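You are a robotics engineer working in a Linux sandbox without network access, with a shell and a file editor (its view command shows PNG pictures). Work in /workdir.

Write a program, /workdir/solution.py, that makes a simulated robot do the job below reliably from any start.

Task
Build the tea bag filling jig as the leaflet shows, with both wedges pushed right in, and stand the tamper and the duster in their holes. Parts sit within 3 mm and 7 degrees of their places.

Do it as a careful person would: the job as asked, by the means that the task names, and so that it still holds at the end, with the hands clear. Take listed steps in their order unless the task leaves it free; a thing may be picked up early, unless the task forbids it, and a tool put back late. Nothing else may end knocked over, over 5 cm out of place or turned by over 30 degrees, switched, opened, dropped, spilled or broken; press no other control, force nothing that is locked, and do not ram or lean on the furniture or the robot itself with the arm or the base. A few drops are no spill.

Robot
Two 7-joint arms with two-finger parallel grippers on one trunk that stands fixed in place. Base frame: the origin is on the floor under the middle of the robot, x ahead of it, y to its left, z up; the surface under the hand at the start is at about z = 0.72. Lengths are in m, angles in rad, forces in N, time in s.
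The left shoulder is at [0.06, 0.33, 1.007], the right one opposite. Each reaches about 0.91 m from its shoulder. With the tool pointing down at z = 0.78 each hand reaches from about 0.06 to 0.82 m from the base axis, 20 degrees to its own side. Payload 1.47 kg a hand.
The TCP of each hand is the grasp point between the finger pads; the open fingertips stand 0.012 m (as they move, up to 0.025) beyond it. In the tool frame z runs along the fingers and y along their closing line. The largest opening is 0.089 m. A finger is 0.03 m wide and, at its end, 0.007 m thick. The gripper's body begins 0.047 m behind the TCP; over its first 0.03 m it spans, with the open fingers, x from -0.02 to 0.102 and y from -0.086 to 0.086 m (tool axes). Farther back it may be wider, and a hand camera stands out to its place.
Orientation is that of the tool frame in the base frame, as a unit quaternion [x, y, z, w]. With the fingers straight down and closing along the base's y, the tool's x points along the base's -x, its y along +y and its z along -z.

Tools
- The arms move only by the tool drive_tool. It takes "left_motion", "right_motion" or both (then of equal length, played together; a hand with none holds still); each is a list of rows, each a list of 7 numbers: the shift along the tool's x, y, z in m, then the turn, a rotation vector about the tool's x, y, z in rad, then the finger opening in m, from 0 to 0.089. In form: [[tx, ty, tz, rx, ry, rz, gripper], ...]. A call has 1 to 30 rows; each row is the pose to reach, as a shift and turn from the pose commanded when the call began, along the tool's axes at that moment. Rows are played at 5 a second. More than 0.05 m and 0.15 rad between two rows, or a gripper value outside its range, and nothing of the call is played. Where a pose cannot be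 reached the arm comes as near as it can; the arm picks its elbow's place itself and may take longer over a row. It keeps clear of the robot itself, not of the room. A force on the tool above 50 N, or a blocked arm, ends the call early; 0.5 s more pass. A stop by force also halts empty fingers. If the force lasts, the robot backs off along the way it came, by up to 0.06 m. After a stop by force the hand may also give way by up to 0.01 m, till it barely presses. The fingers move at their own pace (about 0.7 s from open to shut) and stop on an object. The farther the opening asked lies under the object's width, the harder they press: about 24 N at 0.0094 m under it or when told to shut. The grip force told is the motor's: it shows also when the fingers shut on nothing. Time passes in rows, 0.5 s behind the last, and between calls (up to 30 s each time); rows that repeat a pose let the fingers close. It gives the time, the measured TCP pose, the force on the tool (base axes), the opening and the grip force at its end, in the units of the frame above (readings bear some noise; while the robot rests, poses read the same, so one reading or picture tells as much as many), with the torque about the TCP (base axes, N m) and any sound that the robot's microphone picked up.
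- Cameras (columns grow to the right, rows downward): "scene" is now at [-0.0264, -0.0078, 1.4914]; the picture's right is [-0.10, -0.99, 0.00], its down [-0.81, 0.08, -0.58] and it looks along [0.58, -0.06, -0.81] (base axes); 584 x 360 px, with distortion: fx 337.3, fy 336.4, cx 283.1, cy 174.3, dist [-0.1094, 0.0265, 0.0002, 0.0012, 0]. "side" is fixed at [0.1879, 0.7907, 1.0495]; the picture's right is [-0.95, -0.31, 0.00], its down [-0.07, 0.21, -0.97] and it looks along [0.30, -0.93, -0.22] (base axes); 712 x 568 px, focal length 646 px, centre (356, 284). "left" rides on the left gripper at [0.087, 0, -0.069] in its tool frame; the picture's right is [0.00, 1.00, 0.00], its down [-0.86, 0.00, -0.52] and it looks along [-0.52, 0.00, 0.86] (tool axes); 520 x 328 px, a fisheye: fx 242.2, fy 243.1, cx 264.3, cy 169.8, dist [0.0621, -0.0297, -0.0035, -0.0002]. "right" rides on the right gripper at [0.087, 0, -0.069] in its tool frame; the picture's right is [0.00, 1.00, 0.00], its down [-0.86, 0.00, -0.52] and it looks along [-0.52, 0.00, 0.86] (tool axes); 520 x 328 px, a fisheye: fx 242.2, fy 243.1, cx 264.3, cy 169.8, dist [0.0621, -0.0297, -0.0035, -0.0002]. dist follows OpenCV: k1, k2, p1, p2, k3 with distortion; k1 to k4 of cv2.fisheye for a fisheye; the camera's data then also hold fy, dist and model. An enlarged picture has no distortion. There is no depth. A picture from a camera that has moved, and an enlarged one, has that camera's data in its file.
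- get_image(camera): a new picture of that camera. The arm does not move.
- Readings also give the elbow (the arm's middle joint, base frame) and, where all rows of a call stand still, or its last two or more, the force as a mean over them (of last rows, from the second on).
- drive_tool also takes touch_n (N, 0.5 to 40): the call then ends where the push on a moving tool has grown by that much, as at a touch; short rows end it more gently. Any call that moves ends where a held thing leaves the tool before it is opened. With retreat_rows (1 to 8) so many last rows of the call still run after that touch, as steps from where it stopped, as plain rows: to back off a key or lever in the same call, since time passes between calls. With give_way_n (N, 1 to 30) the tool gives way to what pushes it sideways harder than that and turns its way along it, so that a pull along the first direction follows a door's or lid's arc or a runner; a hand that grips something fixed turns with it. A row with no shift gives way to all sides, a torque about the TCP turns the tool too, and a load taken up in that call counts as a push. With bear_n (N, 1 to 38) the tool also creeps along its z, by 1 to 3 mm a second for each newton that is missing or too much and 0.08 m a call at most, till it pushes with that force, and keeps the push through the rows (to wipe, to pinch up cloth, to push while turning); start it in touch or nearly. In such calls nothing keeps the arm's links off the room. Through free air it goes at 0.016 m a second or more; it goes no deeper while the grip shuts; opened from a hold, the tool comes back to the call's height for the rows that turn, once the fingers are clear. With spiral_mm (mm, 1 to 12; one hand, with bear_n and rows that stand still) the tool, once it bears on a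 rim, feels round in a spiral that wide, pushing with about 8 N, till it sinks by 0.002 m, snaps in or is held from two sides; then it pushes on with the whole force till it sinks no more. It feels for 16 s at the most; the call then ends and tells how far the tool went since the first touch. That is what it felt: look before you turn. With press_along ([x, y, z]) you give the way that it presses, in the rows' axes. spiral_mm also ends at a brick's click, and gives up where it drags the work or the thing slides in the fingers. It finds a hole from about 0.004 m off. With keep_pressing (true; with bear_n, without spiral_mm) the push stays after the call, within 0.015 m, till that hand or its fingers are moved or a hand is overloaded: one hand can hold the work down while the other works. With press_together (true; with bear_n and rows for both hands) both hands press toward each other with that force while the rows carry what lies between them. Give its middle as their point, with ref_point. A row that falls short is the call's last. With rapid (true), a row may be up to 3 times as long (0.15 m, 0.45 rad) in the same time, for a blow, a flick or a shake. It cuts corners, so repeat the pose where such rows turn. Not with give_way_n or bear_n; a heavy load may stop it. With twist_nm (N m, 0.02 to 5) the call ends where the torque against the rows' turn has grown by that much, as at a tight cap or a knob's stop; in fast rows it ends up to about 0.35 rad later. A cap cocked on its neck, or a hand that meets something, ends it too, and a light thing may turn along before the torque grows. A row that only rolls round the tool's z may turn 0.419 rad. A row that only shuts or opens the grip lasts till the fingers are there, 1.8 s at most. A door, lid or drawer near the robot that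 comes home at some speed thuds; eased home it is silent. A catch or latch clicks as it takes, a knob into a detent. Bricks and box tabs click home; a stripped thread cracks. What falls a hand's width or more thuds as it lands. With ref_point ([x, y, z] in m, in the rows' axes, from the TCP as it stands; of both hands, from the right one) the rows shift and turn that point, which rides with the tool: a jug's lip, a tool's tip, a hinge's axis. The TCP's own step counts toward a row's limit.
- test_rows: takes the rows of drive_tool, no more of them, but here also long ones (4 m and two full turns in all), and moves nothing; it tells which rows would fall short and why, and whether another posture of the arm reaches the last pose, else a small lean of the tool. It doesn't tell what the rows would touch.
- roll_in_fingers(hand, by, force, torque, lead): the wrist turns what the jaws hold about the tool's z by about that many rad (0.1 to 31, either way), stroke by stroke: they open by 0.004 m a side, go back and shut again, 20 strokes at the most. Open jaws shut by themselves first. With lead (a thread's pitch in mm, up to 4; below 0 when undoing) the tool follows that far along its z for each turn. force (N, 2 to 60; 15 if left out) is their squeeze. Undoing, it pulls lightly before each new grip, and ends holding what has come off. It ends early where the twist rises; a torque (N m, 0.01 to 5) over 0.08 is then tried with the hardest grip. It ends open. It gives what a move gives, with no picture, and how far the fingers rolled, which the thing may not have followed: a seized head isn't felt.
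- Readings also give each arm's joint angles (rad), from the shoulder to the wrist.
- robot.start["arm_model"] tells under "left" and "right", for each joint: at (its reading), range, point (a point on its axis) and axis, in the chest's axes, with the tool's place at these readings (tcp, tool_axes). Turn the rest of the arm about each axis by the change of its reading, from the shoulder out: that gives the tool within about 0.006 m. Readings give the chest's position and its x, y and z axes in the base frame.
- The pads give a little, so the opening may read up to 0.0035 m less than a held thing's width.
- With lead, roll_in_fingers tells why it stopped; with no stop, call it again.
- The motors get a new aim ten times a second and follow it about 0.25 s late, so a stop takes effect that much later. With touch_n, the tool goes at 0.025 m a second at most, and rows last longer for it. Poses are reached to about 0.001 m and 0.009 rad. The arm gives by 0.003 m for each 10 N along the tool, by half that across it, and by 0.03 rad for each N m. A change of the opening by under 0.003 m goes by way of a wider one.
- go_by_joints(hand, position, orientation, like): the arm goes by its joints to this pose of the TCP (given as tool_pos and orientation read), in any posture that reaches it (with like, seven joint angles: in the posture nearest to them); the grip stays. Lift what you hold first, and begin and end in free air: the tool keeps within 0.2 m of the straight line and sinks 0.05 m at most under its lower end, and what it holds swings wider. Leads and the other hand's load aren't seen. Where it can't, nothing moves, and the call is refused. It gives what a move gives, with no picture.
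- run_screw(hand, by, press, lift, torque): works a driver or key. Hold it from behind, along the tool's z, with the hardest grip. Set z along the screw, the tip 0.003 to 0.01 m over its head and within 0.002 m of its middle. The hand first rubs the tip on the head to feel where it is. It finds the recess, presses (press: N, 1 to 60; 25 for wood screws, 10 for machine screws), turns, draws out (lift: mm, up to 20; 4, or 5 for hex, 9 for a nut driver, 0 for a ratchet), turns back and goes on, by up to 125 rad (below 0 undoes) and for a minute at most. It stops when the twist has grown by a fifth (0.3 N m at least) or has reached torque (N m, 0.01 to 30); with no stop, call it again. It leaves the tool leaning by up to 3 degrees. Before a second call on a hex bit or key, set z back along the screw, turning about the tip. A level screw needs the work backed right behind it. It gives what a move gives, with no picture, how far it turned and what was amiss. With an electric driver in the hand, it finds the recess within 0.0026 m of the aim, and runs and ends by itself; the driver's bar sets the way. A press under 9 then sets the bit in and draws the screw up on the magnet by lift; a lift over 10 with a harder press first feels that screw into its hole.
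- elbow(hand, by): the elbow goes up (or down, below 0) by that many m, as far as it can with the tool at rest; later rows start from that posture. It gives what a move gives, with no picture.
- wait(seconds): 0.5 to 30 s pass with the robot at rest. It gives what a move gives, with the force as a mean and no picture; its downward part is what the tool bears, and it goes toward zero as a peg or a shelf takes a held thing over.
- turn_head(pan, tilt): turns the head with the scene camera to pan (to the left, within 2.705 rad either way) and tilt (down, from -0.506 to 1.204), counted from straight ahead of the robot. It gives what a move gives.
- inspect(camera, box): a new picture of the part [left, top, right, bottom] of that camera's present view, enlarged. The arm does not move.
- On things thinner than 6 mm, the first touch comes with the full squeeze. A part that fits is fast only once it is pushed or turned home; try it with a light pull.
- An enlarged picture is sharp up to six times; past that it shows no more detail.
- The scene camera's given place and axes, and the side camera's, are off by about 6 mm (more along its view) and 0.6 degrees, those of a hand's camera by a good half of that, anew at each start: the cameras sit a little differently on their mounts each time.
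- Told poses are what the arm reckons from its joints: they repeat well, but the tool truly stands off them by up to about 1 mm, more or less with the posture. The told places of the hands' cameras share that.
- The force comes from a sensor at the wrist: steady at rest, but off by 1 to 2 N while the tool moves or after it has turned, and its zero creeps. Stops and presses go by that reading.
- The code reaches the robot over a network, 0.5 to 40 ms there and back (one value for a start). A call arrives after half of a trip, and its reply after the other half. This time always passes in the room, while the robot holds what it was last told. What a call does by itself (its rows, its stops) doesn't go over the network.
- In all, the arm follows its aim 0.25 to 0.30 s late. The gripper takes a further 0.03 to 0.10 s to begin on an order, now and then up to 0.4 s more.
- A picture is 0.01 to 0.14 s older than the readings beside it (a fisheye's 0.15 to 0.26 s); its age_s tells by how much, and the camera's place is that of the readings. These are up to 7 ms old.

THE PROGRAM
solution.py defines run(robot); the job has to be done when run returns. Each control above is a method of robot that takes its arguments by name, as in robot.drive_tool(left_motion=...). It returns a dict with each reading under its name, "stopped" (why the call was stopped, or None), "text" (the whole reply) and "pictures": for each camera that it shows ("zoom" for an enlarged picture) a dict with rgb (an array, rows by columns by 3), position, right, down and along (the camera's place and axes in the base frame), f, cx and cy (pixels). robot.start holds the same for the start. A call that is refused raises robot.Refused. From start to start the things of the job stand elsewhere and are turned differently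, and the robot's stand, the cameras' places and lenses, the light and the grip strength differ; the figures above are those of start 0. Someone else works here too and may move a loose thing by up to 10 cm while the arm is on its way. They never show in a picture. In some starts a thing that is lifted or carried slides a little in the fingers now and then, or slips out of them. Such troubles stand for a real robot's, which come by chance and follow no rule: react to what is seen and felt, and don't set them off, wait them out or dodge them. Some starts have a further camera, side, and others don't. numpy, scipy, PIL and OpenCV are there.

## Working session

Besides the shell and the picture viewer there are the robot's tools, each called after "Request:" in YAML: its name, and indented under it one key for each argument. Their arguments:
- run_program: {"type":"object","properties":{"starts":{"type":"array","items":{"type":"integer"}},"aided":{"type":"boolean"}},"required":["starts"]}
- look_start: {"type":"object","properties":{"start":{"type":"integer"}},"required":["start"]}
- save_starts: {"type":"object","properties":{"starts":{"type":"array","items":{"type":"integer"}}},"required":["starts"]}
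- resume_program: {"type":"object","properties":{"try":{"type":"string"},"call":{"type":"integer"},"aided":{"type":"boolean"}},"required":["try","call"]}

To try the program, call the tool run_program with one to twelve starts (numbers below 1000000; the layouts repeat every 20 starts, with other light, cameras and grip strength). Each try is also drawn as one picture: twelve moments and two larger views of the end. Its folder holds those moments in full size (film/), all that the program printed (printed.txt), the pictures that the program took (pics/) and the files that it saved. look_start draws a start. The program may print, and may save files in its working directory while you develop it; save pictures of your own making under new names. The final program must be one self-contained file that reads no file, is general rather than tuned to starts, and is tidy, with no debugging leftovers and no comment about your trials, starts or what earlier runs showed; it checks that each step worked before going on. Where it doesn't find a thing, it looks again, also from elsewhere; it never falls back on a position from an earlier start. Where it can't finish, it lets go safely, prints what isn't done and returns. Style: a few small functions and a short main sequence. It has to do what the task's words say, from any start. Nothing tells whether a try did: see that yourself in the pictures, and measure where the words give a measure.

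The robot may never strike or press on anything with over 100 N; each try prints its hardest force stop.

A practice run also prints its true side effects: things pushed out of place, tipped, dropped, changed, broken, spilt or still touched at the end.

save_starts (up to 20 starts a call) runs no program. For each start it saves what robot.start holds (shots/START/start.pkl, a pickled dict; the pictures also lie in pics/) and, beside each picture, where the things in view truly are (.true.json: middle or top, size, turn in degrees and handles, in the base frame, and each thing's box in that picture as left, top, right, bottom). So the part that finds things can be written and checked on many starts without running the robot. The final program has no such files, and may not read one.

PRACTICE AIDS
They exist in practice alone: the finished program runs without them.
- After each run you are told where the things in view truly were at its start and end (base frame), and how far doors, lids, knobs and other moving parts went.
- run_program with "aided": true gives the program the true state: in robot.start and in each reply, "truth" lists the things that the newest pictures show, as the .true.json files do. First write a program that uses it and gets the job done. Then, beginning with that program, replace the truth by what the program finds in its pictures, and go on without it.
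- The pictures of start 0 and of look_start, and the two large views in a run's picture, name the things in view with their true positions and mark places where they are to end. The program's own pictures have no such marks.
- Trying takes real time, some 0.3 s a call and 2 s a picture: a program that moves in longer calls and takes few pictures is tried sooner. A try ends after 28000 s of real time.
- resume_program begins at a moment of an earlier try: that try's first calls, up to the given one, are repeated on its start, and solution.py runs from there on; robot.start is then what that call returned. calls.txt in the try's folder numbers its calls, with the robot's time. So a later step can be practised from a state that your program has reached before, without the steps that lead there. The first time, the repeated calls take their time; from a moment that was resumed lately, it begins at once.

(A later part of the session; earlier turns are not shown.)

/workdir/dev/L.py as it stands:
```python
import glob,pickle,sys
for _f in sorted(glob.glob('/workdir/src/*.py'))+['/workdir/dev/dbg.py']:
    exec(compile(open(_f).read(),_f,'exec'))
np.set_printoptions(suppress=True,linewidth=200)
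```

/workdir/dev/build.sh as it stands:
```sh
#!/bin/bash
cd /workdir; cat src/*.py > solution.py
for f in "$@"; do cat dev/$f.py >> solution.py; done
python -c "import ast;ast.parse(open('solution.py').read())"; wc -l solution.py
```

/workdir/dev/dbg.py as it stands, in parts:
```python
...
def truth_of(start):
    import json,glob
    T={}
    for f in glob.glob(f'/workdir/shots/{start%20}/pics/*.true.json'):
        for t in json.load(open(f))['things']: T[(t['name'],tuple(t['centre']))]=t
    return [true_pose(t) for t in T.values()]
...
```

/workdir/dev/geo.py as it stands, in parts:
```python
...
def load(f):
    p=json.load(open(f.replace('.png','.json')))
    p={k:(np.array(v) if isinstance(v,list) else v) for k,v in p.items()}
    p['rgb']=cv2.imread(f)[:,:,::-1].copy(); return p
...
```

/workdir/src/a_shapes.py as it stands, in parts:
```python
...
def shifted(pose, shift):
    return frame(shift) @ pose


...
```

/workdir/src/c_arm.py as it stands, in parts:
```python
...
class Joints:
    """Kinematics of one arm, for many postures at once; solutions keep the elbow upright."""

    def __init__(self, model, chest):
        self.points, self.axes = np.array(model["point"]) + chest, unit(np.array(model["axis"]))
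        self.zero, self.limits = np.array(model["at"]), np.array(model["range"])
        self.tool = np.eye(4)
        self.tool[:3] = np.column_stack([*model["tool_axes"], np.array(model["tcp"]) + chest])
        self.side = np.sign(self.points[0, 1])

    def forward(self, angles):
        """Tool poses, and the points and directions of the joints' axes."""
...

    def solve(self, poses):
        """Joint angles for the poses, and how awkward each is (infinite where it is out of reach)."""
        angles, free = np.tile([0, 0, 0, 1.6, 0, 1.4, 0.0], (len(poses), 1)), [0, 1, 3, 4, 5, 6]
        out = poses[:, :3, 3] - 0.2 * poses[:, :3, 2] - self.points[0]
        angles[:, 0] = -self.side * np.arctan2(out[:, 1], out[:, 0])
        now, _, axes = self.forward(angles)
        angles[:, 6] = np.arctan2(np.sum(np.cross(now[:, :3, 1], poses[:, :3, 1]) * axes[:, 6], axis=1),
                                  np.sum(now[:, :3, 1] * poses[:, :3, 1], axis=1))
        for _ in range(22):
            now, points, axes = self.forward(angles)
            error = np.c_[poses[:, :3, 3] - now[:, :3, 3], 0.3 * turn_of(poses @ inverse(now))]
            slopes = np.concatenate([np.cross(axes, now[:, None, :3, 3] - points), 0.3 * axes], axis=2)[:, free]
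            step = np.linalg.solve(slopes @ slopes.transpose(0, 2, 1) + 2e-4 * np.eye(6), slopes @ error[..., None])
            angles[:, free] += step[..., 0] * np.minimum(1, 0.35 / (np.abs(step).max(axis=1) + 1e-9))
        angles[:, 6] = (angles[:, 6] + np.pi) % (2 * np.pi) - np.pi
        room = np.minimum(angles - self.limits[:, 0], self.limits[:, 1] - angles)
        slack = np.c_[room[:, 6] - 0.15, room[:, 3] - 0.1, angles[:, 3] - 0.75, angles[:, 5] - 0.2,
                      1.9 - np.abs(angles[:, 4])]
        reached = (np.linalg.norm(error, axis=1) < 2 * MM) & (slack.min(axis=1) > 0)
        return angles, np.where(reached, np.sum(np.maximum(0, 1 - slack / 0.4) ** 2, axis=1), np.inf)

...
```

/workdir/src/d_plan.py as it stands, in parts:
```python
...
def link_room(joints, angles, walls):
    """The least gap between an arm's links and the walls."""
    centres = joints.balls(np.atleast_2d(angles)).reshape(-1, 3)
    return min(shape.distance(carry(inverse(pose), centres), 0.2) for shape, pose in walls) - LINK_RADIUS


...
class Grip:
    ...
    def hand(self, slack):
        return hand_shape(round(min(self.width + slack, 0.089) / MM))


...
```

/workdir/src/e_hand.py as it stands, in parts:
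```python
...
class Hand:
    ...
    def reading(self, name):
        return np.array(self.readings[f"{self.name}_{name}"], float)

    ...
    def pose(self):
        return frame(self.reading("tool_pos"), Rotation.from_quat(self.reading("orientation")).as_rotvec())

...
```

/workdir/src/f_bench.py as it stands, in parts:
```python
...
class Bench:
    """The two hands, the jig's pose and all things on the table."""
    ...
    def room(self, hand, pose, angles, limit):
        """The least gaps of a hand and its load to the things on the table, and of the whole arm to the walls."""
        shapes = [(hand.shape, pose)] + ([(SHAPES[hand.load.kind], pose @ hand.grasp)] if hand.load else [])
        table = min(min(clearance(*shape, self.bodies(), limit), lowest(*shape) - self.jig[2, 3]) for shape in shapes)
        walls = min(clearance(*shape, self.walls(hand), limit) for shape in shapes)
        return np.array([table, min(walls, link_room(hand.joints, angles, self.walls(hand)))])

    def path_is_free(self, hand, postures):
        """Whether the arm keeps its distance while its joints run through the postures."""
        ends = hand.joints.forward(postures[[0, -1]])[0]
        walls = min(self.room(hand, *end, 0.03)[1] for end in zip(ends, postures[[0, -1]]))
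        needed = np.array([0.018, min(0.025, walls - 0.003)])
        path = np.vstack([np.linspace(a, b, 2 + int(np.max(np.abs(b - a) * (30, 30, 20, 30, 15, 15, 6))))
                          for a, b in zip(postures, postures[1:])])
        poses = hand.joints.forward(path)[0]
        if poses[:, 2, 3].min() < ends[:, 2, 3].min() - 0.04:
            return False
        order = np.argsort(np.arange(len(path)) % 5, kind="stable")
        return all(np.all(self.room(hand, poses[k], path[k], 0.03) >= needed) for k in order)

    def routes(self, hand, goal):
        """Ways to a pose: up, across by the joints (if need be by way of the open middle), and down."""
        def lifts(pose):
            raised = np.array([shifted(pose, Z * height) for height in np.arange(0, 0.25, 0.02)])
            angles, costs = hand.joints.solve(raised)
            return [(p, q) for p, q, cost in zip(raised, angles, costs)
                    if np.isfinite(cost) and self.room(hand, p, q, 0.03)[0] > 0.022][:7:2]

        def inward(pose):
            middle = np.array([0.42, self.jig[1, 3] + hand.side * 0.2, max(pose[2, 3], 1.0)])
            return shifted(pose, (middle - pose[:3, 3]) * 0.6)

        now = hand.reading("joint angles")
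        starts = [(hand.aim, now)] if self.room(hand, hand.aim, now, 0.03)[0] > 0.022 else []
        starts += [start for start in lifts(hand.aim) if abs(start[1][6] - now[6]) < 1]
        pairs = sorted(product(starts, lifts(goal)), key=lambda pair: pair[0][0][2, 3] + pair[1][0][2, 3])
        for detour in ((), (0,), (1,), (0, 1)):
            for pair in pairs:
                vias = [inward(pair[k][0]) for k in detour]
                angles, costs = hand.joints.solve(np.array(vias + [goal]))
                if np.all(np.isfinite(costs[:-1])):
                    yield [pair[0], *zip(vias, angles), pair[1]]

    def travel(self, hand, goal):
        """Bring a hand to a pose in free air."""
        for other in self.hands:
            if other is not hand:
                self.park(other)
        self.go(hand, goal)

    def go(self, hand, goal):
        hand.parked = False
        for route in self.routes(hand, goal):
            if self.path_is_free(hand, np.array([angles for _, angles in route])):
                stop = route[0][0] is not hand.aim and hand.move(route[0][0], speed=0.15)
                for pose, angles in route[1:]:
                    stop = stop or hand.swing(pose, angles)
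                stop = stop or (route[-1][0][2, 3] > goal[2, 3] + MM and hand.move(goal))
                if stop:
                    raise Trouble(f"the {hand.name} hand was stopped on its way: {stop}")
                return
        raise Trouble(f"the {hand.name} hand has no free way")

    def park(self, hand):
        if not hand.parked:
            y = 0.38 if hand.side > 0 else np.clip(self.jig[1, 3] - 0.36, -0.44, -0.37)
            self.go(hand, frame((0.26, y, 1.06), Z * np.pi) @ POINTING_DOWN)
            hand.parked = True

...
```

Request:
run_program:
  starts: [7]

```text
start 7: the program ran to its end; ended at 10 s after 6 calls; force stops 0; side effects: none; picture: runs/009_start7/film.png
truly, at the start (base frame, m): jig base middle [0.59, -0.015, 0.732], turned -90.0 degrees; bag holder middle [0.413, -0.084, 0.757], turned -134.0 degrees; bag holder middle [0.437, -0.387, 0.757], turned -133.0 degrees; bag holder middle [0.486, -0.266, 0.757], turned -83.0 degrees; bag holder middle [0.395, -0.233, 0.757], turned -10.0 degrees; upright middle [0.549, -0.252, 0.783], turned -14.0 degrees; upright middle [0.619, -0.271, 0.787], turned -88.0 degrees; funnel bar middle [0.488, -0.037, 0.726], turned -90.0 degrees; locking wedge middle [0.407, 0.225, 0.729], turned -139.0 degrees; locking wedge middle [0.371, 0.285, 0.729], turned -133.0 degrees; leaf funnel middle [0.448, 0.322, 0.757], turned 17.0 degrees; leaf funnel middle [0.609, 0.313, 0.761], turned -91.0 degrees; leaf funnel middle [0.557, 0.201, 0.757], turned -102.0 degrees; leaf funnel middle [0.489, 0.405, 0.757], turned 153.0 degrees; leaf tamper middle [0.621, -0.326, 0.771], turned -88.0 degrees; leaf duster middle [0.623, -0.381, 0.772], turned -88.0 degrees
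truly, at the end (base frame, m): jig base middle [0.59, -0.015, 0.732], turned -90.0 degrees; bag holder middle [0.413, -0.084, 0.757], turned -134.0 degrees; bag holder middle [0.437, -0.387, 0.757], turned -133.0 degrees; bag holder middle [0.486, -0.266, 0.757], turned -83.0 degrees; bag holder middle [0.395, -0.233, 0.757], turned -10.0 degrees; upright middle [0.549, -0.252, 0.783], turned -14.0 degrees; upright middle [0.619, -0.271, 0.787], turned -88.0 degrees; funnel bar middle [0.488, -0.037, 0.726], turned -90.0 degrees; locking wedge middle [0.407, 0.225, 0.729], turned -139.0 degrees; locking wedge middle [0.371, 0.285, 0.729], turned -133.0 degrees; leaf funnel middle [0.448, 0.322, 0.757], turned 17.0 degrees; leaf funnel middle [0.609, 0.313, 0.761], turned -91.0 degrees; leaf funnel middle [0.557, 0.201, 0.757], turned -102.0 degrees; leaf funnel middle [0.489, 0.405, 0.757], turned 153.0 degrees; leaf tamper middle [0.621, -0.326, 0.771], turned -88.0 degrees; leaf duster middle [0.623, -0.381, 0.772], turned -88.0 degrees
[586.7  -5.7 720.3] [-0.   -0.02  1.05]
the right hand was stopped on its way: stopped (right hand): the arm was blocked; the commanded pose is now the measured one
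clock: 10.3
left_tool_pos: [0.2599, 0.3803, 1.0601]
left_orientation: [1.0, 0.001, 0.002, 0.0]
left_wrist_force: [-0.6, -0.3, -0.2]
left_ft_torque: [0.04, -0.09, -0.01]
left_finger_gap: 0.0888
left_finger_force: 0.0
left_joint angles: [-0.236, -0.962, -0.007, 2.499, -0.005, 1.602, -0.237]
left_elbow: [-0.145, 0.281, 1.218]
right_tool_pos: [0.4014, -0.2888, 1.028]
right_orientation: [0.531, 0.847, 0.02, -0.021]
right_wrist_force: [0.1, 0.0, -0.3]
right_ft_torque: [0.0, 0.02, 0.03]
right_finger_gap: 0.0888
right_finger_force: 0.1
right_joint angles: [0.339, -0.464, -0.211, 2.297, -0.037, 1.304, -1.862]
right_elbow: [-0.017, -0.3689, 1.2918]
the right forearm leant on something, up to 29 N
chest position: [0.0, -0.0, 1.007]
chest axes: [[1.0, 0.0, 0.0], [0.0, 1.0, -0.0001], [0.0, 0.0001, 1.0]]
head pan, tilt: [-0.15, 0.949]
stops so far: 1
stopped (right hand): the arm was blocked; the commanded pose is now the measured one
```

```bash
cd /workdir; cat runs/009_start7/log.txt
```

```text
   #4 6s l go_by   -> [259.9, 380.3, 1060.0] F[-0.2, 0.2, 0.1] g88.8 q[-0.24, -0.96, -0.01, 2.5, -0.0, 1.6, -0.24] 
   #5 7s r drive [0.0, 0.0, 0.0, -0.0, -0.0, -0.0, 89.0]  -> [462.4, -207.9, 983.2] F[0.1, 0.1, 0.0] g88.8 q[0.69, -0.18, -0.37, 2.18, -0.07, 1.14, -2.79] 
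   #6 10s r go_by   -> [401.4, -288.8, 1028.0] F[0.1, 0.0, -0.3] g88.8 q[0.34, -0.46, -0.21, 2.3, -0.04, 1.3, -1.86] stopped (right hand): the arm was blocked; the commanded pose is now the measured one
```

```bash
cd /workdir; python - <<'E'
p='src/c_arm.py'; s=open(p).read()
a=s.index("    def solve(self"); b=s.index("        for _ in range(22):")
s=s[:a]+'''    def seeds(self, poses):
        """Rough angles for the poses, with the elbow upright."""
        angles = np.tile([0, 0, 0, 1.6, 0, 1.4, 0.0], (len(poses), 1))
        out = poses[:, :3, 3] - 0.2 * poses[:, :3, 2] - self.points[0]
        angles[:, 0] = -self.side * np.arctan2(out[:, 1], out[:, 0])
        now, _, axes = self.forward(angles)
        angles[:, 6] = np.arctan2(np.sum(np.cross(now[:, :3, 1], poses[:, :3, 1]) * axes[:, 6], axis=1),
                                  np.sum(now[:, :3, 1] * poses[:, :3, 1], axis=1))
        return angles

    def solve(self, poses, seed=None):
        """Joint angles for the poses, and how awkward each is (infinite where it is out of reach)."""
        angles, free = self.seeds(poses) if seed is None else np.tile(seed, (len(poses), 1)), [0, 1, 3, 4, 5, 6]
'''+s[b:]
s=s.replace('"""Kinematics of one arm, for many postures at once; solutions keep the elbow upright."""','"""Kinematics of one arm, for many postures at once; solutions leave the third joint as it is."""')
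open(p,'w').write(s)
p='src/f_bench.py'; s=open(p).read()
a=s.index("    def path_is_free"); b=s.index("    def travel(")
s=s[:a]+'''    def path_is_free(self, hand, postures):
        """Whether the arm keeps its distance while its joints run through the postures."""
        ends = hand.joints.forward(postures[[0, -1]])[0]
        walls = min(self.room(hand, *end, 0.03)[1] for end in zip(ends, postures[[0, -1]]))
        needed = np.array([0.018, min(0.025, walls - 0.002)])
        path = np.vstack([np.linspace(a, b, 2 + int(np.max(np.abs(b - a) * (30, 30, 20, 30, 15, 15, 6))))
                          for a, b in zip(postures, postures[1:])])
        poses = hand.joints.forward(path)[0]
        if poses[:, 2, 3].min() < ends[:, 2, 3].min() - 0.04 or link_room(hand.joints, path, self.walls(hand)) < needed[1]:
            return False
        order = np.argsort(np.arange(len(path)) % 5, kind="stable")
        return all(np.all(self.room(hand, poses[k], path[k], 0.03) >= needed) for k in order)

    def routes(self, hand, goal):
        """Ways to a pose: up, across by the joints (if need be by way of open space), and down."""
        def lifts(pose, seed):
            raised = np.array([shifted(pose, Z * height) for height in np.arange(0, 0.25, 0.02)])
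            return [(p, q) for p, q, cost in zip(raised, *hand.joints.solve(raised, seed))
                    if np.isfinite(cost) and self.room(hand, p, q, 0.03)[0] > 0.022][:7:2]

        def drawn_in(pose, y):
            return shifted(pose, (np.array([0.44, hand.side * y, max(pose[2, 3], 1.02)]) - pose[:3, 3]) * 0.75)

        now = hand.reading("joint angles")
        starts = [(hand.aim, now)] if self.room(hand, hand.aim, now, 0.03)[0] > 0.022 else []
        pairs = product(starts + lifts(shifted(hand.aim, Z * 0.02), now), lifts(goal, None))
        pairs = sorted(pairs, key=lambda pair: pair[0][0][2, 3] + pair[1][0][2, 3])
        for detour, y in [((), 0), *product(((0,), (1,), (0, 1)), (0.33, 0.22))]:
            for pair in pairs:
                vias = [drawn_in(pair[k][0], y) for k in detour]
                angles, costs = hand.joints.solve(np.array(vias + [goal]))
                if np.all(np.isfinite(costs[:-1])):
                    yield [pair[0], *zip(vias, angles), pair[1]]

'''+s[b:]
open(p,'w').write(s)
E
cat > dev/t6.py <<'E'
exec(open('/workdir/dev/L.py').read())
class Fake:
    def __init__(s,st): s.start=st; s.Refused=Exception; s.n=[]
    def go_by_joints(s,hand,position,orientation,like):
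        s.n.append(hand[0]); return {'stopped':None,hand+'_tool_pos':position,hand+'_orientation':orientation,hand+'_joint angles':like}
    def drive_tool(s,**a): s.n.append('d'); return {'stopped':None}
for i in range(20):
    st=pickle.load(open(f'shots/{i}/start.pkl','rb')); r=Fake(st); b=Bench(r); b.jig=[p for k,p in truth_of(i) if k=='base'][0]
    t=time.time(); out=[]
    for h in b.hands[::-1]:
        out.append((b.room(h,h.aim,h.reading('joint angles'),0.05)*1000).round().tolist())
        try: b.park(h)
        except Trouble as e: out.append(str(e))
    print(i,b.jig[:2,3],''.join(r.n),out,round(time.time()-t,1))
E
python dev/t6.py
```

```text
0 [ 0.59  -0.115] lr [[50.0, 50.0], [50.0, 23.0]] 0.4
1 [ 0.59  -0.115] lrr [[50.0, 50.0], [50.0, 13.0]] 0.6
2 [ 0.59  -0.015] lrr [[50.0, 50.0], [50.0, 10.0]] 0.8
3 [ 0.59  -0.115] lr [[50.0, 50.0], [50.0, 50.0]] 0.3
4 [ 0.54  -0.165] lr [[50.0, 50.0], [50.0, 39.0]] 0.3
5 [ 0.64  -0.115] lr [[50.0, 50.0], [50.0, 50.0]] 0.3
6 [ 0.64  -0.015] lr [[50.0, 50.0], [50.0, 50.0]] 0.2
7 [ 0.59  -0.015] lrr [[50.0, 50.0], [50.0, 21.0]] 0.8
8 [ 0.59  -0.115] lr [[50.0, 50.0], [50.0, 50.0]] 0.3
9 [ 0.69  -0.165] lr [[50.0, 50.0], [50.0, 50.0]] 0.3
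10 [ 0.64  -0.015] lrr [[50.0, 50.0], [50.0, 6.0]] 0.8
11 [ 0.59  -0.165] lr [[50.0, 50.0], [50.0, 50.0]] 0.2
12 [ 0.59  -0.065] lr [[50.0, 50.0], [50.0, 6.0]] 0.2
13 [ 0.54  -0.115] lr [[50.0, 50.0], [50.0, 50.0]] 0.2
14 [ 0.64  -0.015] lr [[50.0, 50.0], [50.0, 50.0]] 0.3
15 [ 0.59  -0.015] lrr [[50.0, 50.0], [50.0, 13.0]] 0.5
16 [ 0.64  -0.165] lr [[50.0, 50.0], [50.0, 50.0]] 0.3
17 [ 0.64  -0.115] lr [[50.0, 50.0], [50.0, 9.0]] 0.3
18 [ 0.54  -0.065] lr [[50.0, 50.0], [50.0, 7.0]] 0.3
19 [ 0.64  -0.115] dlr [[50.0, 50.0], [50.0, 50.0]] 0.4
```

```bash
cd /workdir; python - <<'E'
p='src/f_bench.py'; s=open(p).read()
a=s.index("    def path_is_free"); b=s.index("    def routes(")
s=s[:a]+'''    def path_is_free(self, hand, postures, gain):
        """Whether the arm keeps its distance while its joints run through the postures.

        From an end that lies close to a wall, the gap has to grow at the rate given by the gain.
        """
        path = np.vstack([np.linspace(a, b, 2 + int(np.max(np.abs(b - a) * (30, 30, 20, 30, 15, 15, 6))))
                          for a, b in zip(postures, postures[1:])])
        poses, share = hand.joints.forward(path)[0], np.linspace(0, 1, len(path))
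        first, last = (self.room(hand, poses[k], path[k], 0.03)[1] for k in (0, -1))
        needed = np.minimum(np.minimum(first + gain * share, last + gain * (1 - share)), 0.027) - 0.002
        return (poses[:, 2, 3].min() > poses[[0, -1], 2, 3].min() - 0.04
                and all(np.all(self.room(hand, poses[k], path[k], 0.03) >= (0.018, needed[k]))
                        for k in np.argsort(np.arange(len(path)) % 5, kind="stable")))

'''+s[b:]
s=s.replace('''        for route in self.routes(hand, goal):
            if self.path_is_free(hand, np.array([angles for _, angles in route])):''','''        for gain, route in product((0.06, 0), self.routes(hand, goal)):
            if self.path_is_free(hand, np.array([angles for _, angles in route]), gain):''')
open(p,'w').write(s)
E
python dev/t6.py | cut -c1-80 | awk '{printf "%s | ", $0} NR%2==0{print ""}'; dev/build.sh dbg x_survey
```

```text
0 [ 0.59  -0.115] lr [[50.0, 50.0], [50.0, 23.0]] 3.8 | 1 [ 0.59  -0.115] lrrd [[50.0, 50.0], [50.0, 13.0]] 2.7 | 
2 [ 0.59  -0.015] ldrrd [[50.0, 50.0], [50.0, 10.0]] 4.2 | 3 [ 0.59  -0.115] lr [[50.0, 50.0], [50.0, 50.0]] 3.9 | 
4 [ 0.54  -0.165] lr [[50.0, 50.0], [50.0, 39.0]] 3.8 | 5 [ 0.64  -0.115] lr [[50.0, 50.0], [50.0, 50.0]] 2.8 | 
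6 [ 0.64  -0.015] lr [[50.0, 50.0], [50.0, 50.0]] 2.5 | 7 [ 0.59  -0.015] lrr [[50.0, 50.0], [50.0, 21.0]] 3.2 | 
8 [ 0.59  -0.115] lr [[50.0, 50.0], [50.0, 50.0]] 3.0 | 9 [ 0.69  -0.165] lr [[50.0, 50.0], [50.0, 50.0]] 3.0 | 
10 [ 0.64  -0.015] ldrrd [[50.0, 50.0], [50.0, 6.0]] 3.1 | 11 [ 0.59  -0.165] lr [[50.0, 50.0], [50.0, 50.0]] 2.7 | 
12 [ 0.59  -0.065] lrd [[50.0, 50.0], [50.0, 6.0]] 3.1 | 13 [ 0.54  -0.115] lr [[50.0, 50.0], [50.0, 50.0]] 3.2 | 
14 [ 0.64  -0.015] lr [[50.0, 50.0], [50.0, 50.0]] 3.7 | 15 [ 0.59  -0.015] lrr [[50.0, 50.0], [50.0, 13.0]] 3.2 | 
16 [ 0.64  -0.165] lr [[50.0, 50.0], [50.0, 50.0]] 3.2 | 17 [ 0.64  -0.115] lr [[50.0, 50.0], [50.0, 9.0]] 3.5 | 
18 [ 0.54  -0.065] ldrd [[50.0, 50.0], [50.0, 7.0]] 3.5 | 19 [ 0.64  -0.115] dlr [[50.0, 50.0], [50.0, 50.0]] 4.6 | 
951 solution.py
```

Request:
run_program:
  starts: [7,10,11,12,13,15,16,17,18,19]

```text
start 7: the program ran to its end; ended at 70 s after 30 calls; force stops 0; side effects: none; picture: runs/010_start7/film.png
truly, at the start (base frame, m): jig base middle [0.59, -0.015, 0.732], turned -90.0 degrees; bag holder middle [0.413, -0.084, 0.757], turned -134.0 degrees; bag holder middle [0.437, -0.387, 0.757], turned -133.0 degrees; bag holder middle [0.486, -0.266, 0.757], turned -83.0 degrees; bag holder middle [0.395, -0.233, 0.757], turned -10.0 degrees; upright middle [0.549, -0.252, 0.783], turned -14.0 degrees; upright middle [0.619, -0.271, 0.787], turned -88.0 degrees; funnel bar middle [0.488, -0.037, 0.726], turned -90.0 degrees; locking wedge middle [0.407, 0.225, 0.729], turned -139.0 degrees; locking wedge middle [0.371, 0.285, 0.729], turned -133.0 degrees; leaf funnel middle [0.448, 0.322, 0.757], turned 17.0 degrees; leaf funnel middle [0.609,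 0.313, 0.761], turned -91.0 degrees; leaf funnel middle [0.557, 0.201, 0.757], turned -102.0 degrees; leaf funnel middle [0.489, 0.405, 0.757], turned 153.0 degrees; leaf tamper middle [0.621, -0.326, 0.771], turned -88.0 degrees; leaf duster middle [0.623, -0.381, 0.772], turned -88.0 degrees
truly, at the end (base frame, m): jig base middle [0.59, -0.015, 0.732], turned -90.0 degrees; bag holder middle [0.413, -0.084, 0.757], turned -134.0 degrees; bag holder middle [0.437, -0.387, 0.757], turned -133.0 degrees; bag holder middle [0.486, -0.266, 0.757], turned -83.0 degrees; bag holder middle [0.395, -0.233, 0.757], turned -10.0 degrees; upright middle [0.549, -0.252, 0.783], turned -14.0 degrees; upright middle [0.619, -0.271, 0.787], turned -88.0 degrees; funnel bar middle [0.488, -0.037, 0.726], turned -90.0 degrees; locking wedge middle [0.407, 0.225, 0.729], turned -139.0 degrees; locking wedge middle [0.371, 0.285, 0.729], turned -133.0 degrees; leaf funnel middle [0.448, 0.322, 0.757], turned 17.0 degrees; leaf funnel middle [0.609, 0.313, 0.761], turned -91.0 degrees; leaf funnel middle [0.557, 0.201, 0.757], turned -102.0 degrees; leaf funnel middle [0.489, 0.405, 0.757], turned 153.0 degrees; leaf tamper middle [0.621, -0.326, 0.771], turned -88.0 degrees; leaf duster middle [0.623, -0.381, 0.772], turned -88.0 degrees
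jig [590.8 -14.5 721.2] [ 0.    0.   -0.02] [3, 3, 3] t 70.5 116

start 10: the program ran to its end; ended at 67 s after 29 calls; force stops 0; side effects: none; picture: runs/010_start10/film.png
truly, at the start (base frame, m): jig base middle [0.64, -0.015, 0.732], turned -90.0 degrees; bag holder middle [0.538, -0.335, 0.757], turned 60.0 degrees; bag holder middle [0.442, -0.128, 0.757], turned -61.0 degrees; bag holder middle [0.454, -0.397, 0.757], turned -72.0 degrees; bag holder middle [0.526, -0.418, 0.757], turned 21.0 degrees; upright middle [0.518, -0.221, 0.783], turned 80.0 degrees; upright middle [0.572, -0.238, 0.783], turned 3.0 degrees; funnel bar middle [0.529, 0.008, 0.726], turned -93.0 degrees; locking wedge middle [0.495, 0.316, 0.729], turned -49.0 degrees; locking wedge middle [0.498, 0.392, 0.729], turned -39.0 degrees; leaf funnel middle [0.579, 0.379, 0.757], turned 123.0 degrees; leaf funnel middle [0.675, 0.389, 0.757], turned 23.0 degrees; leaf funnel middle [0.553, 0.25, 0.757], turned 95.0 degrees; leaf funnel middle [0.419, 0.338, 0.757], turned -151.0 degrees; leaf tamper middle [0.66, -0.352, 0.771], turned -96.0 degrees; leaf duster middle [0.655, -0.407, 0.772], turned -96.0 degrees
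truly, at the end (base frame, m): jig base middle [0.64, -0.015, 0.732], turned -90.0 degrees; bag holder middle [0.538, -0.335, 0.757], turned 60.0 degrees; bag holder middle [0.442, -0.128, 0.757], turned -61.0 degrees; bag holder middle [0.454, -0.397, 0.757], turned -72.0 degrees; bag holder middle [0.526, -0.418, 0.757], turned 21.0 degrees; upright middle [0.518, -0.221, 0.783], turned 80.0 degrees; upright middle [0.572, -0.238, 0.783], turned 3.0 degrees; funnel bar middle [0.529, 0.008, 0.726], turned -93.0 degrees; locking wedge middle [0.495, 0.316, 0.729], turned -49.0 degrees; locking wedge middle [0.498, 0.392, 0.729], turned -39.0 degrees; leaf funnel middle [0.579, 0.379, 0.757], turned 123.0 degrees; leaf funnel middle [0.675, 0.389, 0.757], turned 23.0 degrees; leaf funnel middle [0.553, 0.25, 0.757], turned 95.0 degrees; leaf funnel middle [0.419, 0.338, 0.757], turned -151.0 degrees; leaf tamper middle [0.66, -0.352, 0.771], turned -96.0 degrees; leaf duster middle [0.655, -0.407, 0.772], turned -96.0 degrees
jig [639.7 -15.  715.9] [ 0.    0.   -0.02] [3, 3, 3] t 67.3 120

start 11: the program ran to its end; ended at 61 s after 27 calls; force stops 0; side effects: none; picture: runs/010_start11/film.png
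truly, at the start (base frame, m): jig base middle [0.59, -0.165, 0.732], turned -90.0 degrees; bag holder middle [0.47, -0.391, 0.757], turned -116.0 degrees; bag holder middle [0.396, -0.367, 0.757], turned -123.0 degrees; bag holder middle [0.399, -0.518, 0.757], turned -32.0 degrees; bag holder middle [0.517, -0.54, 0.757], turned -134.0 degrees; upright middle [0.513, -0.474, 0.783], turned 62.0 degrees; upright middle [0.485, -0.598, 0.783], turned -85.0 degrees; funnel bar middle [0.425, -0.136, 0.726], turned 100.0 degrees; locking wedge middle [0.387, 0.169, 0.729], turned -47.0 degrees; locking wedge middle [0.394, 0.111, 0.729], turned -75.0 degrees; leaf funnel middle [0.614, 0.273, 0.757], turned -120.0 degrees; leaf funnel middle [0.607, 0.177, 0.761], turned -90.0 degrees; leaf funnel middle [0.617, 0.047, 0.757], turned 50.0 degrees; leaf funnel middle [0.516, 0.249, 0.757], turned 103.0 degrees; leaf tamper middle [0.608, -0.523, 0.771], turned -90.0 degrees; leaf duster middle [0.608, -0.578, 0.772], turned -90.0 degrees
truly, at the end (base frame, m): jig base middle [0.59, -0.165, 0.732], turned -90.0 degrees; bag holder middle [0.47, -0.391, 0.757], turned -116.0 degrees; bag holder middle [0.396, -0.367, 0.757], turned -123.0 degrees; bag holder middle [0.399, -0.518, 0.757], turned -32.0 degrees; bag holder middle [0.517, -0.54, 0.757], turned -134.0 degrees; upright middle [0.513, -0.474, 0.783], turned 62.0 degrees; upright middle [0.485, -0.598, 0.783], turned -85.0 degrees; funnel bar middle [0.425, -0.136, 0.726], turned 100.0 degrees; locking wedge middle [0.387, 0.169, 0.729], turned -47.0 degrees; locking wedge middle [0.394, 0.111, 0.729], turned -75.0 degrees; leaf funnel middle [0.614, 0.273, 0.757], turned -120.0 degrees; leaf funnel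 middle [0.607, 0.177, 0.761], turned -90.0 degrees; leaf funnel middle [0.617, 0.047, 0.757], turned 50.0 degrees; leaf funnel middle [0.516, 0.249, 0.757], turned 103.0 degrees; leaf tamper middle [0.608, -0.523, 0.771], turned -90.0 degrees; leaf duster middle [0.608, -0.578, 0.772], turned -90.0 degrees
jig [ 590.5 -164.8  718.5] [ 0.    0.   -0.06] [3, 3, 3] t 61.0 109

start 12: the program ran to its end; ended at 60 s after 27 calls; force stops 0; side effects: none; picture: runs/010_start12/film.png
truly, at the start (base frame, m): jig base middle [0.59, -0.065, 0.732], turned -90.0 degrees; bag holder middle [0.482, -0.46, 0.757], turned 41.0 degrees; bag holder middle [0.382, -0.113, 0.757], turned 56.0 degrees; bag holder middle [0.386, -0.258, 0.757], turned -174.0 degrees; bag holder middle [0.469, -0.316, 0.757], turned -38.0 degrees; upright middle [0.534, -0.338, 0.783], turned -139.0 degrees; upright middle [0.387, -0.197, 0.783], turned -48.0 degrees; funnel bar middle [0.462, -0.084, 0.726], turned -91.0 degrees; locking wedge middle [0.394, 0.09, 0.729], turned -32.0 degrees; locking wedge middle [0.431, 0.256, 0.729], turned -9.0 degrees; leaf funnel middle [0.425, 0.346, 0.757], turned 96.0 degrees; leaf funnel middle [0.525, 0.351, 0.757], turned 94.0 degrees; leaf funnel middle [0.423, 0.183, 0.757], turned 114.0 degrees; leaf funnel middle [0.607, 0.193, 0.761], turned -90.0 degrees; leaf tamper middle [0.632, -0.395, 0.771], turned -90.0 degrees; leaf duster middle [0.632, -0.45, 0.772], turned -90.0 degrees
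truly, at the end (base frame, m): jig base middle [0.59, -0.065, 0.732], turned -90.0 degrees; bag holder middle [0.482, -0.46, 0.757], turned 41.0 degrees; bag holder middle [0.382, -0.113, 0.757], turned 56.0 degrees; bag holder middle [0.386, -0.258, 0.757], turned -174.0 degrees; bag holder middle [0.469, -0.316, 0.757], turned -38.0 degrees; upright middle [0.534, -0.338, 0.783], turned -139.0 degrees; upright middle [0.387, -0.197, 0.783], turned -48.0 degrees; funnel bar middle [0.462, -0.084, 0.726], turned -91.0 degrees; locking wedge middle [0.394, 0.09, 0.729], turned -32.0 degrees; locking wedge middle [0.431, 0.256, 0.729], turned -9.0 degrees; leaf funnel middle [0.425, 0.346, 0.757], turned 96.0 degrees; leaf funnel middle [0.525, 0.351, 0.757], turned 94.0 degrees; leaf funnel middle [0.423, 0.183, 0.757], turned 114.0 degrees; leaf funnel middle [0.607, 0.193, 0.761], turned -90.0 degrees; leaf tamper middle [0.632, -0.395, 0.771], turned -90.0 degrees; leaf duster middle [0.632, -0.45, 0.772], turned -90.0 degrees
jig [590.8 -65.8 718.8] [ 0.    0.   -0.18] [3, 3, 3] t 60.4 110

start 13: the program ran to its end; ended at 62 s after 27 calls; force stops 0; side effects: none; picture: runs/010_start13/film.png
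truly, at the start (base frame, m): jig base middle [0.54, -0.115, 0.732], turned -90.0 degrees; bag holder middle [0.413, -0.454, 0.757], turned -139.0 degrees; bag holder middle [0.336, -0.177, 0.757], turned -161.0 degrees; bag holder middle [0.495, -0.392, 0.757], turned 27.0 degrees; bag holder middle [0.483, -0.476, 0.757], turned 103.0 degrees; upright middle [0.49, -0.306, 0.783], turned -84.0 degrees; upright middle [0.333, -0.414, 0.783], turned -172.0 degrees; funnel bar middle [0.422, -0.164, 0.726], turned -90.0 degrees; locking wedge middle [0.385, 0.149, 0.729], turned 160.0 degrees; locking wedge middle [0.355, 0.196, 0.729], turned -161.0 degrees; leaf funnel middle [0.498, 0.203, 0.761], turned -95.0 degrees; leaf funnel middle [0.389, 0.263, 0.757], turned 67.0 degrees; leaf funnel middle [0.491, 0.119, 0.761], turned -95.0 degrees; leaf funnel middle [0.511, 0.302, 0.757], turned -15.0 degrees; leaf tamper middle [0.576, -0.46, 0.771], turned -88.0 degrees; leaf duster middle [0.579, -0.515, 0.772], turned -88.0 degrees
truly, at the end (base frame, m): jig base middle [0.54, -0.115, 0.732], turned -90.0 degrees; bag holder middle [0.413, -0.454, 0.757], turned -139.0 degrees; bag holder middle [0.336, -0.177, 0.757], turned -161.0 degrees; bag holder middle [0.495, -0.392, 0.757], turned 27.0 degrees; bag holder middle [0.483, -0.476, 0.757], turned 103.0 degrees; upright middle [0.49, -0.306, 0.783], turned -84.0 degrees; upright middle [0.333, -0.414, 0.783], turned -172.0 degrees; funnel bar middle [0.422, -0.164, 0.726], turned -90.0 degrees; locking wedge middle [0.385, 0.149, 0.729], turned 160.0 degrees; locking wedge middle [0.355, 0.196, 0.729], turned -161.0 degrees; leaf funnel middle [0.498, 0.203, 0.761], turned -95.0 degrees; leaf funnel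 middle [0.389, 0.263, 0.757], turned 67.0 degrees; leaf funnel middle [0.491, 0.119, 0.761], turned -95.0 degrees; leaf funnel middle [0.511, 0.302, 0.757], turned -15.0 degrees; leaf tamper middle [0.576, -0.46, 0.771], turned -88.0 degrees; leaf duster middle [0.579, -0.515, 0.772], turned -88.0 degrees
jig [ 541.  -116.1  720.4] [ 0.    0.   -0.08] [3, 3, 3] t 62.0 114

start 15: the program crashed; ended at 46 s after 21 calls; force stops 0; side effects: none; picture: runs/010_start15/film.png
truly, at the start (base frame, m): jig base middle [0.59, -0.015, 0.732], turned -90.0 degrees; bag holder middle [0.436, -0.226, 0.757], turned 92.0 degrees; bag holder middle [0.482, -0.379, 0.757], turned -82.0 degrees; bag holder middle [0.505, -0.284, 0.757], turned 54.0 degrees; bag holder middle [0.415, -0.396, 0.757], turned 53.0 degrees; upright middle [0.392, -0.162, 0.783], turned -162.0 degrees; upright middle [0.538, -0.391, 0.783], turned 31.0 degrees; funnel bar middle [0.472, 0.026, 0.726], turned -91.0 degrees; locking wedge middle [0.423, 0.24, 0.729], turned 142.0 degrees; locking wedge middle [0.452, 0.301, 0.729], turned 97.0 degrees; leaf funnel middle [0.618, 0.375, 0.757], turned -98.0 degrees; leaf funnel middle [0.437, 0.404, 0.757], turned 81.0 degrees; leaf funnel middle [0.534, 0.245, 0.761], turned -87.0 degrees; leaf funnel middle [0.606, 0.197, 0.757], turned 126.0 degrees; leaf tamper middle [0.632, -0.345, 0.771], turned -90.0 degrees; leaf duster middle [0.632, -0.4, 0.772], turned -90.0 degrees
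truly, at the end (base frame, m): jig base middle [0.59, -0.015, 0.732], turned -90.0 degrees; bag holder middle [0.436, -0.226, 0.757], turned 92.0 degrees; bag holder middle [0.482, -0.379, 0.757], turned -82.0 degrees; bag holder middle [0.505, -0.284, 0.757], turned 54.0 degrees; bag holder middle [0.415, -0.396, 0.757], turned 53.0 degrees; upright middle [0.392, -0.162, 0.783], turned -162.0 degrees; upright middle [0.538, -0.391, 0.783], turned 31.0 degrees; funnel bar middle [0.472, 0.026, 0.726], turned -91.0 degrees; locking wedge middle [0.423, 0.24, 0.729], turned 142.0 degrees; locking wedge middle [0.452, 0.301, 0.729], turned 97.0 degrees; leaf funnel middle [0.618, 0.375, 0.757], turned -98.0 degrees; leaf funnel middle [0.437, 0.404, 0.757], turned 81.0 degrees; leaf funnel middle [0.534, 0.245, 0.761], turned -87.0 degrees; leaf funnel middle [0.606, 0.197, 0.757], turned 126.0 degrees; leaf tamper middle [0.632, -0.345, 0.771], turned -90.0 degrees; leaf duster middle [0.632, -0.4, 0.772], turned -90.0 degrees
Traceback (most recent call last):
  File "solution.py", line 948, in run
    views=survey_views(bench)
  File "solution.py", line 850, in survey_views
    bench.travel(hand, pose)
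    ~~~~~~~~~~~~^^^^^^^^^^^^
  File "solution.py", line 767, in travel
    self.park(other)
    ~~~~~~~~~^^^^^^^
  File "solution.py", line 786, in park
    self.go(hand, frame((0.26, y, 1.06), Z * np.pi) @ POINTING_DOWN)
    ~~~~~~~^^^^^^^^^^^^^^^^^^^^^^^^^^^^^^^^^^^^^^^^^^^^^^^^^^^^^^^^^
  File "solution.py", line 781, in go
    raise Trouble(f"the {hand.name} hand has no free way")
<run_path>.Trouble: the right hand has no free way

start 16: the program ran to its end; ended at 63 s after 27 calls; force stops 0; side effects: none; picture: runs/010_start16/film.png
truly, at the start (base frame, m): jig base middle [0.64, -0.165, 0.732], turned -90.0 degrees; bag holder middle [0.453, -0.323, 0.757], turned 162.0 degrees; bag holder middle [0.481, -0.538, 0.757], turned 140.0 degrees; bag holder middle [0.547, -0.429, 0.757], turned -136.0 degrees; bag holder middle [0.574, -0.568, 0.757], turned -15.0 degrees; upright middle [0.582, -0.517, 0.783], turned -106.0 degrees; upright middle [0.477, -0.393, 0.783], turned -23.0 degrees; funnel bar middle [0.531, -0.151, 0.726], turned 89.0 degrees; locking wedge middle [0.462, -0.04, 0.729], turned -145.0 degrees; locking wedge middle [0.465, 0.153, 0.729], turned -93.0 degrees; leaf funnel middle [0.548, 0.22, 0.757], turned 140.0 degrees; leaf funnel middle [0.666, 0.236, 0.757], turned -45.0 degrees; leaf funnel middle [0.537, 0.125, 0.757], turned -58.0 degrees; leaf funnel middle [0.64, 0.037, 0.757], turned -88.0 degrees; leaf tamper middle [0.664, -0.478, 0.771], turned -88.0 degrees; leaf duster middle [0.665, -0.533, 0.772], turned -88.0 degrees
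truly, at the end (base frame, m): jig base middle [0.64, -0.165, 0.732], turned -90.0 degrees; bag holder middle [0.453, -0.323, 0.757], turned 162.0 degrees; bag holder middle [0.481, -0.538, 0.757], turned 140.0 degrees; bag holder middle [0.547, -0.429, 0.757], turned -136.0 degrees; bag holder middle [0.574, -0.568, 0.757], turned -15.0 degrees; upright middle [0.582, -0.517, 0.783], turned -106.0 degrees; upright middle [0.477, -0.393, 0.783], turned -23.0 degrees; funnel bar middle [0.531, -0.151, 0.726], turned 89.0 degrees; locking wedge middle [0.462, -0.04, 0.729], turned -145.0 degrees; locking wedge middle [0.465, 0.153, 0.729], turned -93.0 degrees; leaf funnel middle [0.548, 0.22, 0.757], turned 140.0 degrees; leaf funnel middle [0.666, 0.236, 0.757], turned -45.0 degrees; leaf funnel middle [0.537, 0.125, 0.757], turned -58.0 degrees; leaf funnel middle [0.64, 0.037, 0.757], turned -88.0 degrees; leaf tamper middle [0.664, -0.478, 0.771], turned -88.0 degrees; leaf duster middle [0.665, -0.533, 0.772], turned -88.0 degrees
jig [ 640.3 -165.1  720.8] [ 0.    0.   -0.22] [3, 3, 3] t 62.9 116

start 17: the program ran to its end; ended at 62 s after 27 calls; force stops 0; side effects: none; picture: runs/010_start17/film.png
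truly, at the start (base frame, m): jig base middle [0.64, -0.115, 0.732], turned -90.0 degrees; bag holder middle [0.454, -0.168, 0.757], turned 16.0 degrees; bag holder middle [0.434, -0.52, 0.757], turned -44.0 degrees; bag holder middle [0.515, -0.488, 0.757], turned -81.0 degrees; bag holder middle [0.579, -0.459, 0.757], turned 117.0 degrees; upright middle [0.501, -0.412, 0.783], turned -19.0 degrees; upright middle [0.558, -0.342, 0.783], turned 52.0 degrees; funnel bar middle [0.543, -0.096, 0.726], turned 91.0 degrees; locking wedge middle [0.452, 0.125, 0.729], turned -76.0 degrees; locking wedge middle [0.495, 0.177, 0.729], turned -173.0 degrees; leaf funnel middle [0.47, -0.027, 0.757], turned -180.0 degrees; leaf funnel middle [0.551, 0.291, 0.757], turned 79.0 degrees; leaf funnel middle [0.572, 0.131, 0.761], turned -89.0 degrees; leaf funnel middle [0.665, 0.254, 0.757], turned -70.0 degrees; leaf tamper middle [0.679, -0.444, 0.771], turned -89.0 degrees; leaf duster middle [0.68, -0.499, 0.772], turned -89.0 degrees
truly, at the end (base frame, m): jig base middle [0.64, -0.115, 0.732], turned -90.0 degrees; bag holder middle [0.454, -0.168, 0.757], turned 16.0 degrees; bag holder middle [0.434, -0.52, 0.757], turned -44.0 degrees; bag holder middle [0.515, -0.488, 0.757], turned -81.0 degrees; bag holder middle [0.579, -0.459, 0.757], turned 117.0 degrees; upright middle [0.501, -0.412, 0.783], turned -19.0 degrees; upright middle [0.558, -0.342, 0.783], turned 52.0 degrees; funnel bar middle [0.543, -0.096, 0.726], turned 91.0 degrees; locking wedge middle [0.452, 0.125, 0.729], turned -76.0 degrees; locking wedge middle [0.495, 0.177, 0.729], turned -173.0 degrees; leaf funnel middle [0.47, -0.027, 0.757], turned -180.0 degrees; leaf funnel middle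 [0.551, 0.291, 0.757], turned 79.0 degrees; leaf funnel middle [0.572, 0.131, 0.761], turned -89.0 degrees; leaf funnel middle [0.665, 0.254, 0.757], turned -70.0 degrees; leaf tamper middle [0.679, -0.444, 0.771], turned -89.0 degrees; leaf duster middle [0.68, -0.499, 0.772], turned -89.0 degrees
jig [ 639.2 -114.2  719.7] [0.   0.   0.26] [3, 3, 3] t 62.4 114

start 18: the program ran to its end; ended at 66 s after 29 calls; force stops 0; side effects: none; picture: runs/010_start18/film.png
truly, at the start (base frame, m): jig base middle [0.54, -0.065, 0.732], turned -90.0 degrees; bag holder middle [0.409, -0.43, 0.757], turned 171.0 degrees; bag holder middle [0.337, -0.294, 0.757], turned 100.0 degrees; bag holder middle [0.408, -0.289, 0.757], turned 20.0 degrees; bag holder middle [0.502, -0.305, 0.757], turned 37.0 degrees; upright middle [0.366, -0.177, 0.783], turned 11.0 degrees; upright middle [0.476, -0.461, 0.783], turned -58.0 degrees; funnel bar middle [0.423, -0.072, 0.726], turned -89.0 degrees; locking wedge middle [0.348, 0.086, 0.729], turned -77.0 degrees; locking wedge middle [0.407, 0.33, 0.729], turned -106.0 degrees; leaf funnel middle [0.352, 0.26, 0.757], turned 162.0 degrees; leaf funnel middle [0.571, 0.253, 0.761], turned -103.0 degrees; leaf funnel middle [0.562, 0.351, 0.757], turned 146.0 degrees; leaf funnel middle [0.552, 0.171, 0.761], turned -103.0 degrees; leaf tamper middle [0.582, -0.395, 0.771], turned -90.0 degrees; leaf duster middle [0.582, -0.45, 0.772], turned -90.0 degrees
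truly, at the end (base frame, m): jig base middle [0.54, -0.065, 0.732], turned -90.0 degrees; bag holder middle [0.409, -0.43, 0.757], turned 171.0 degrees; bag holder middle [0.337, -0.294, 0.757], turned 100.0 degrees; bag holder middle [0.408, -0.289, 0.757], turned 20.0 degrees; bag holder middle [0.502, -0.305, 0.757], turned 37.0 degrees; upright middle [0.366, -0.177, 0.783], turned 11.0 degrees; upright middle [0.476, -0.461, 0.783], turned -58.0 degrees; funnel bar middle [0.423, -0.072, 0.726], turned -89.0 degrees; locking wedge middle [0.348, 0.086, 0.729], turned -77.0 degrees; locking wedge middle [0.407, 0.33, 0.729], turned -106.0 degrees; leaf funnel middle [0.352, 0.26, 0.757], turned 162.0 degrees; leaf funnel middle [0.571, 0.253, 0.761], turned -103.0 degrees; leaf funnel middle [0.562, 0.351, 0.757], turned 146.0 degrees; leaf funnel middle [0.552, 0.171, 0.761], turned -103.0 degrees; leaf tamper middle [0.582, -0.395, 0.771], turned -90.0 degrees; leaf duster middle [0.582, -0.45, 0.772], turned -90.0 degrees
jig [540.9 -65.6 719.7] [0.   0.   0.02] [3, 3, 3] t 65.9 102

start 19: the program ran to its end; ended at 63 s after 28 calls; force stops 0; side effects: none; picture: runs/010_start19/film.png
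truly, at the start (base frame, m): jig base middle [0.64, -0.115, 0.732], turned -90.0 degrees; bag holder middle [0.551, -0.499, 0.757], turned -119.0 degrees; bag holder middle [0.6, -0.322, 0.757], turned 150.0 degrees; bag holder middle [0.56, -0.424, 0.757], turned 52.0 degrees; bag holder middle [0.448, -0.333, 0.757], turned -89.0 degrees; upright middle [0.521, -0.333, 0.783], turned -120.0 degrees; upright middle [0.445, -0.468, 0.783], turned 117.0 degrees; funnel bar middle [0.486, -0.111, 0.726], turned -86.0 degrees; locking wedge middle [0.528, 0.125, 0.729], turned 52.0 degrees; locking wedge middle [0.474, 0.253, 0.729], turned -31.0 degrees; leaf funnel middle [0.553, 0.22, 0.757], turned -34.0 degrees; leaf funnel middle [0.651, 0.303, 0.757], turned 93.0 degrees; leaf funnel middle [0.437, 0.143, 0.757], turned 95.0 degrees; leaf funnel middle [0.669, 0.099, 0.757], turned 98.0 degrees; leaf tamper middle [0.682, -0.445, 0.771], turned -90.0 degrees; leaf duster middle [0.682, -0.5, 0.772], turned -90.0 degrees
truly, at the end (base frame, m): jig base middle [0.64, -0.115, 0.732], turned -90.0 degrees; bag holder middle [0.551, -0.499, 0.757], turned -119.0 degrees; bag holder middle [0.6, -0.322, 0.757], turned 150.0 degrees; bag holder middle [0.56, -0.424, 0.757], turned 52.0 degrees; bag holder middle [0.448, -0.333, 0.757], turned -89.0 degrees; upright middle [0.521, -0.333, 0.783], turned -120.0 degrees; upright middle [0.445, -0.468, 0.783], turned 117.0 degrees; funnel bar middle [0.486, -0.111, 0.726], turned -86.0 degrees; locking wedge middle [0.528, 0.125, 0.729], turned 52.0 degrees; locking wedge middle [0.474, 0.253, 0.729], turned -31.0 degrees; leaf funnel middle [0.553, 0.22, 0.757], turned -34.0 degrees; leaf funnel middle [0.651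, 0.303, 0.757], turned 93.0 degrees; leaf funnel middle [0.437, 0.143, 0.757], turned 95.0 degrees; leaf funnel middle [0.669, 0.099, 0.757], turned 98.0 degrees; leaf tamper middle [0.682, -0.445, 0.771], turned -90.0 degrees; leaf duster middle [0.682, -0.5, 0.772], turned -90.0 degrees
jig [ 640.4 -115.8  720.5] [ 0.    0.   -0.36] [3, 3, 3] t 62.5 115
```

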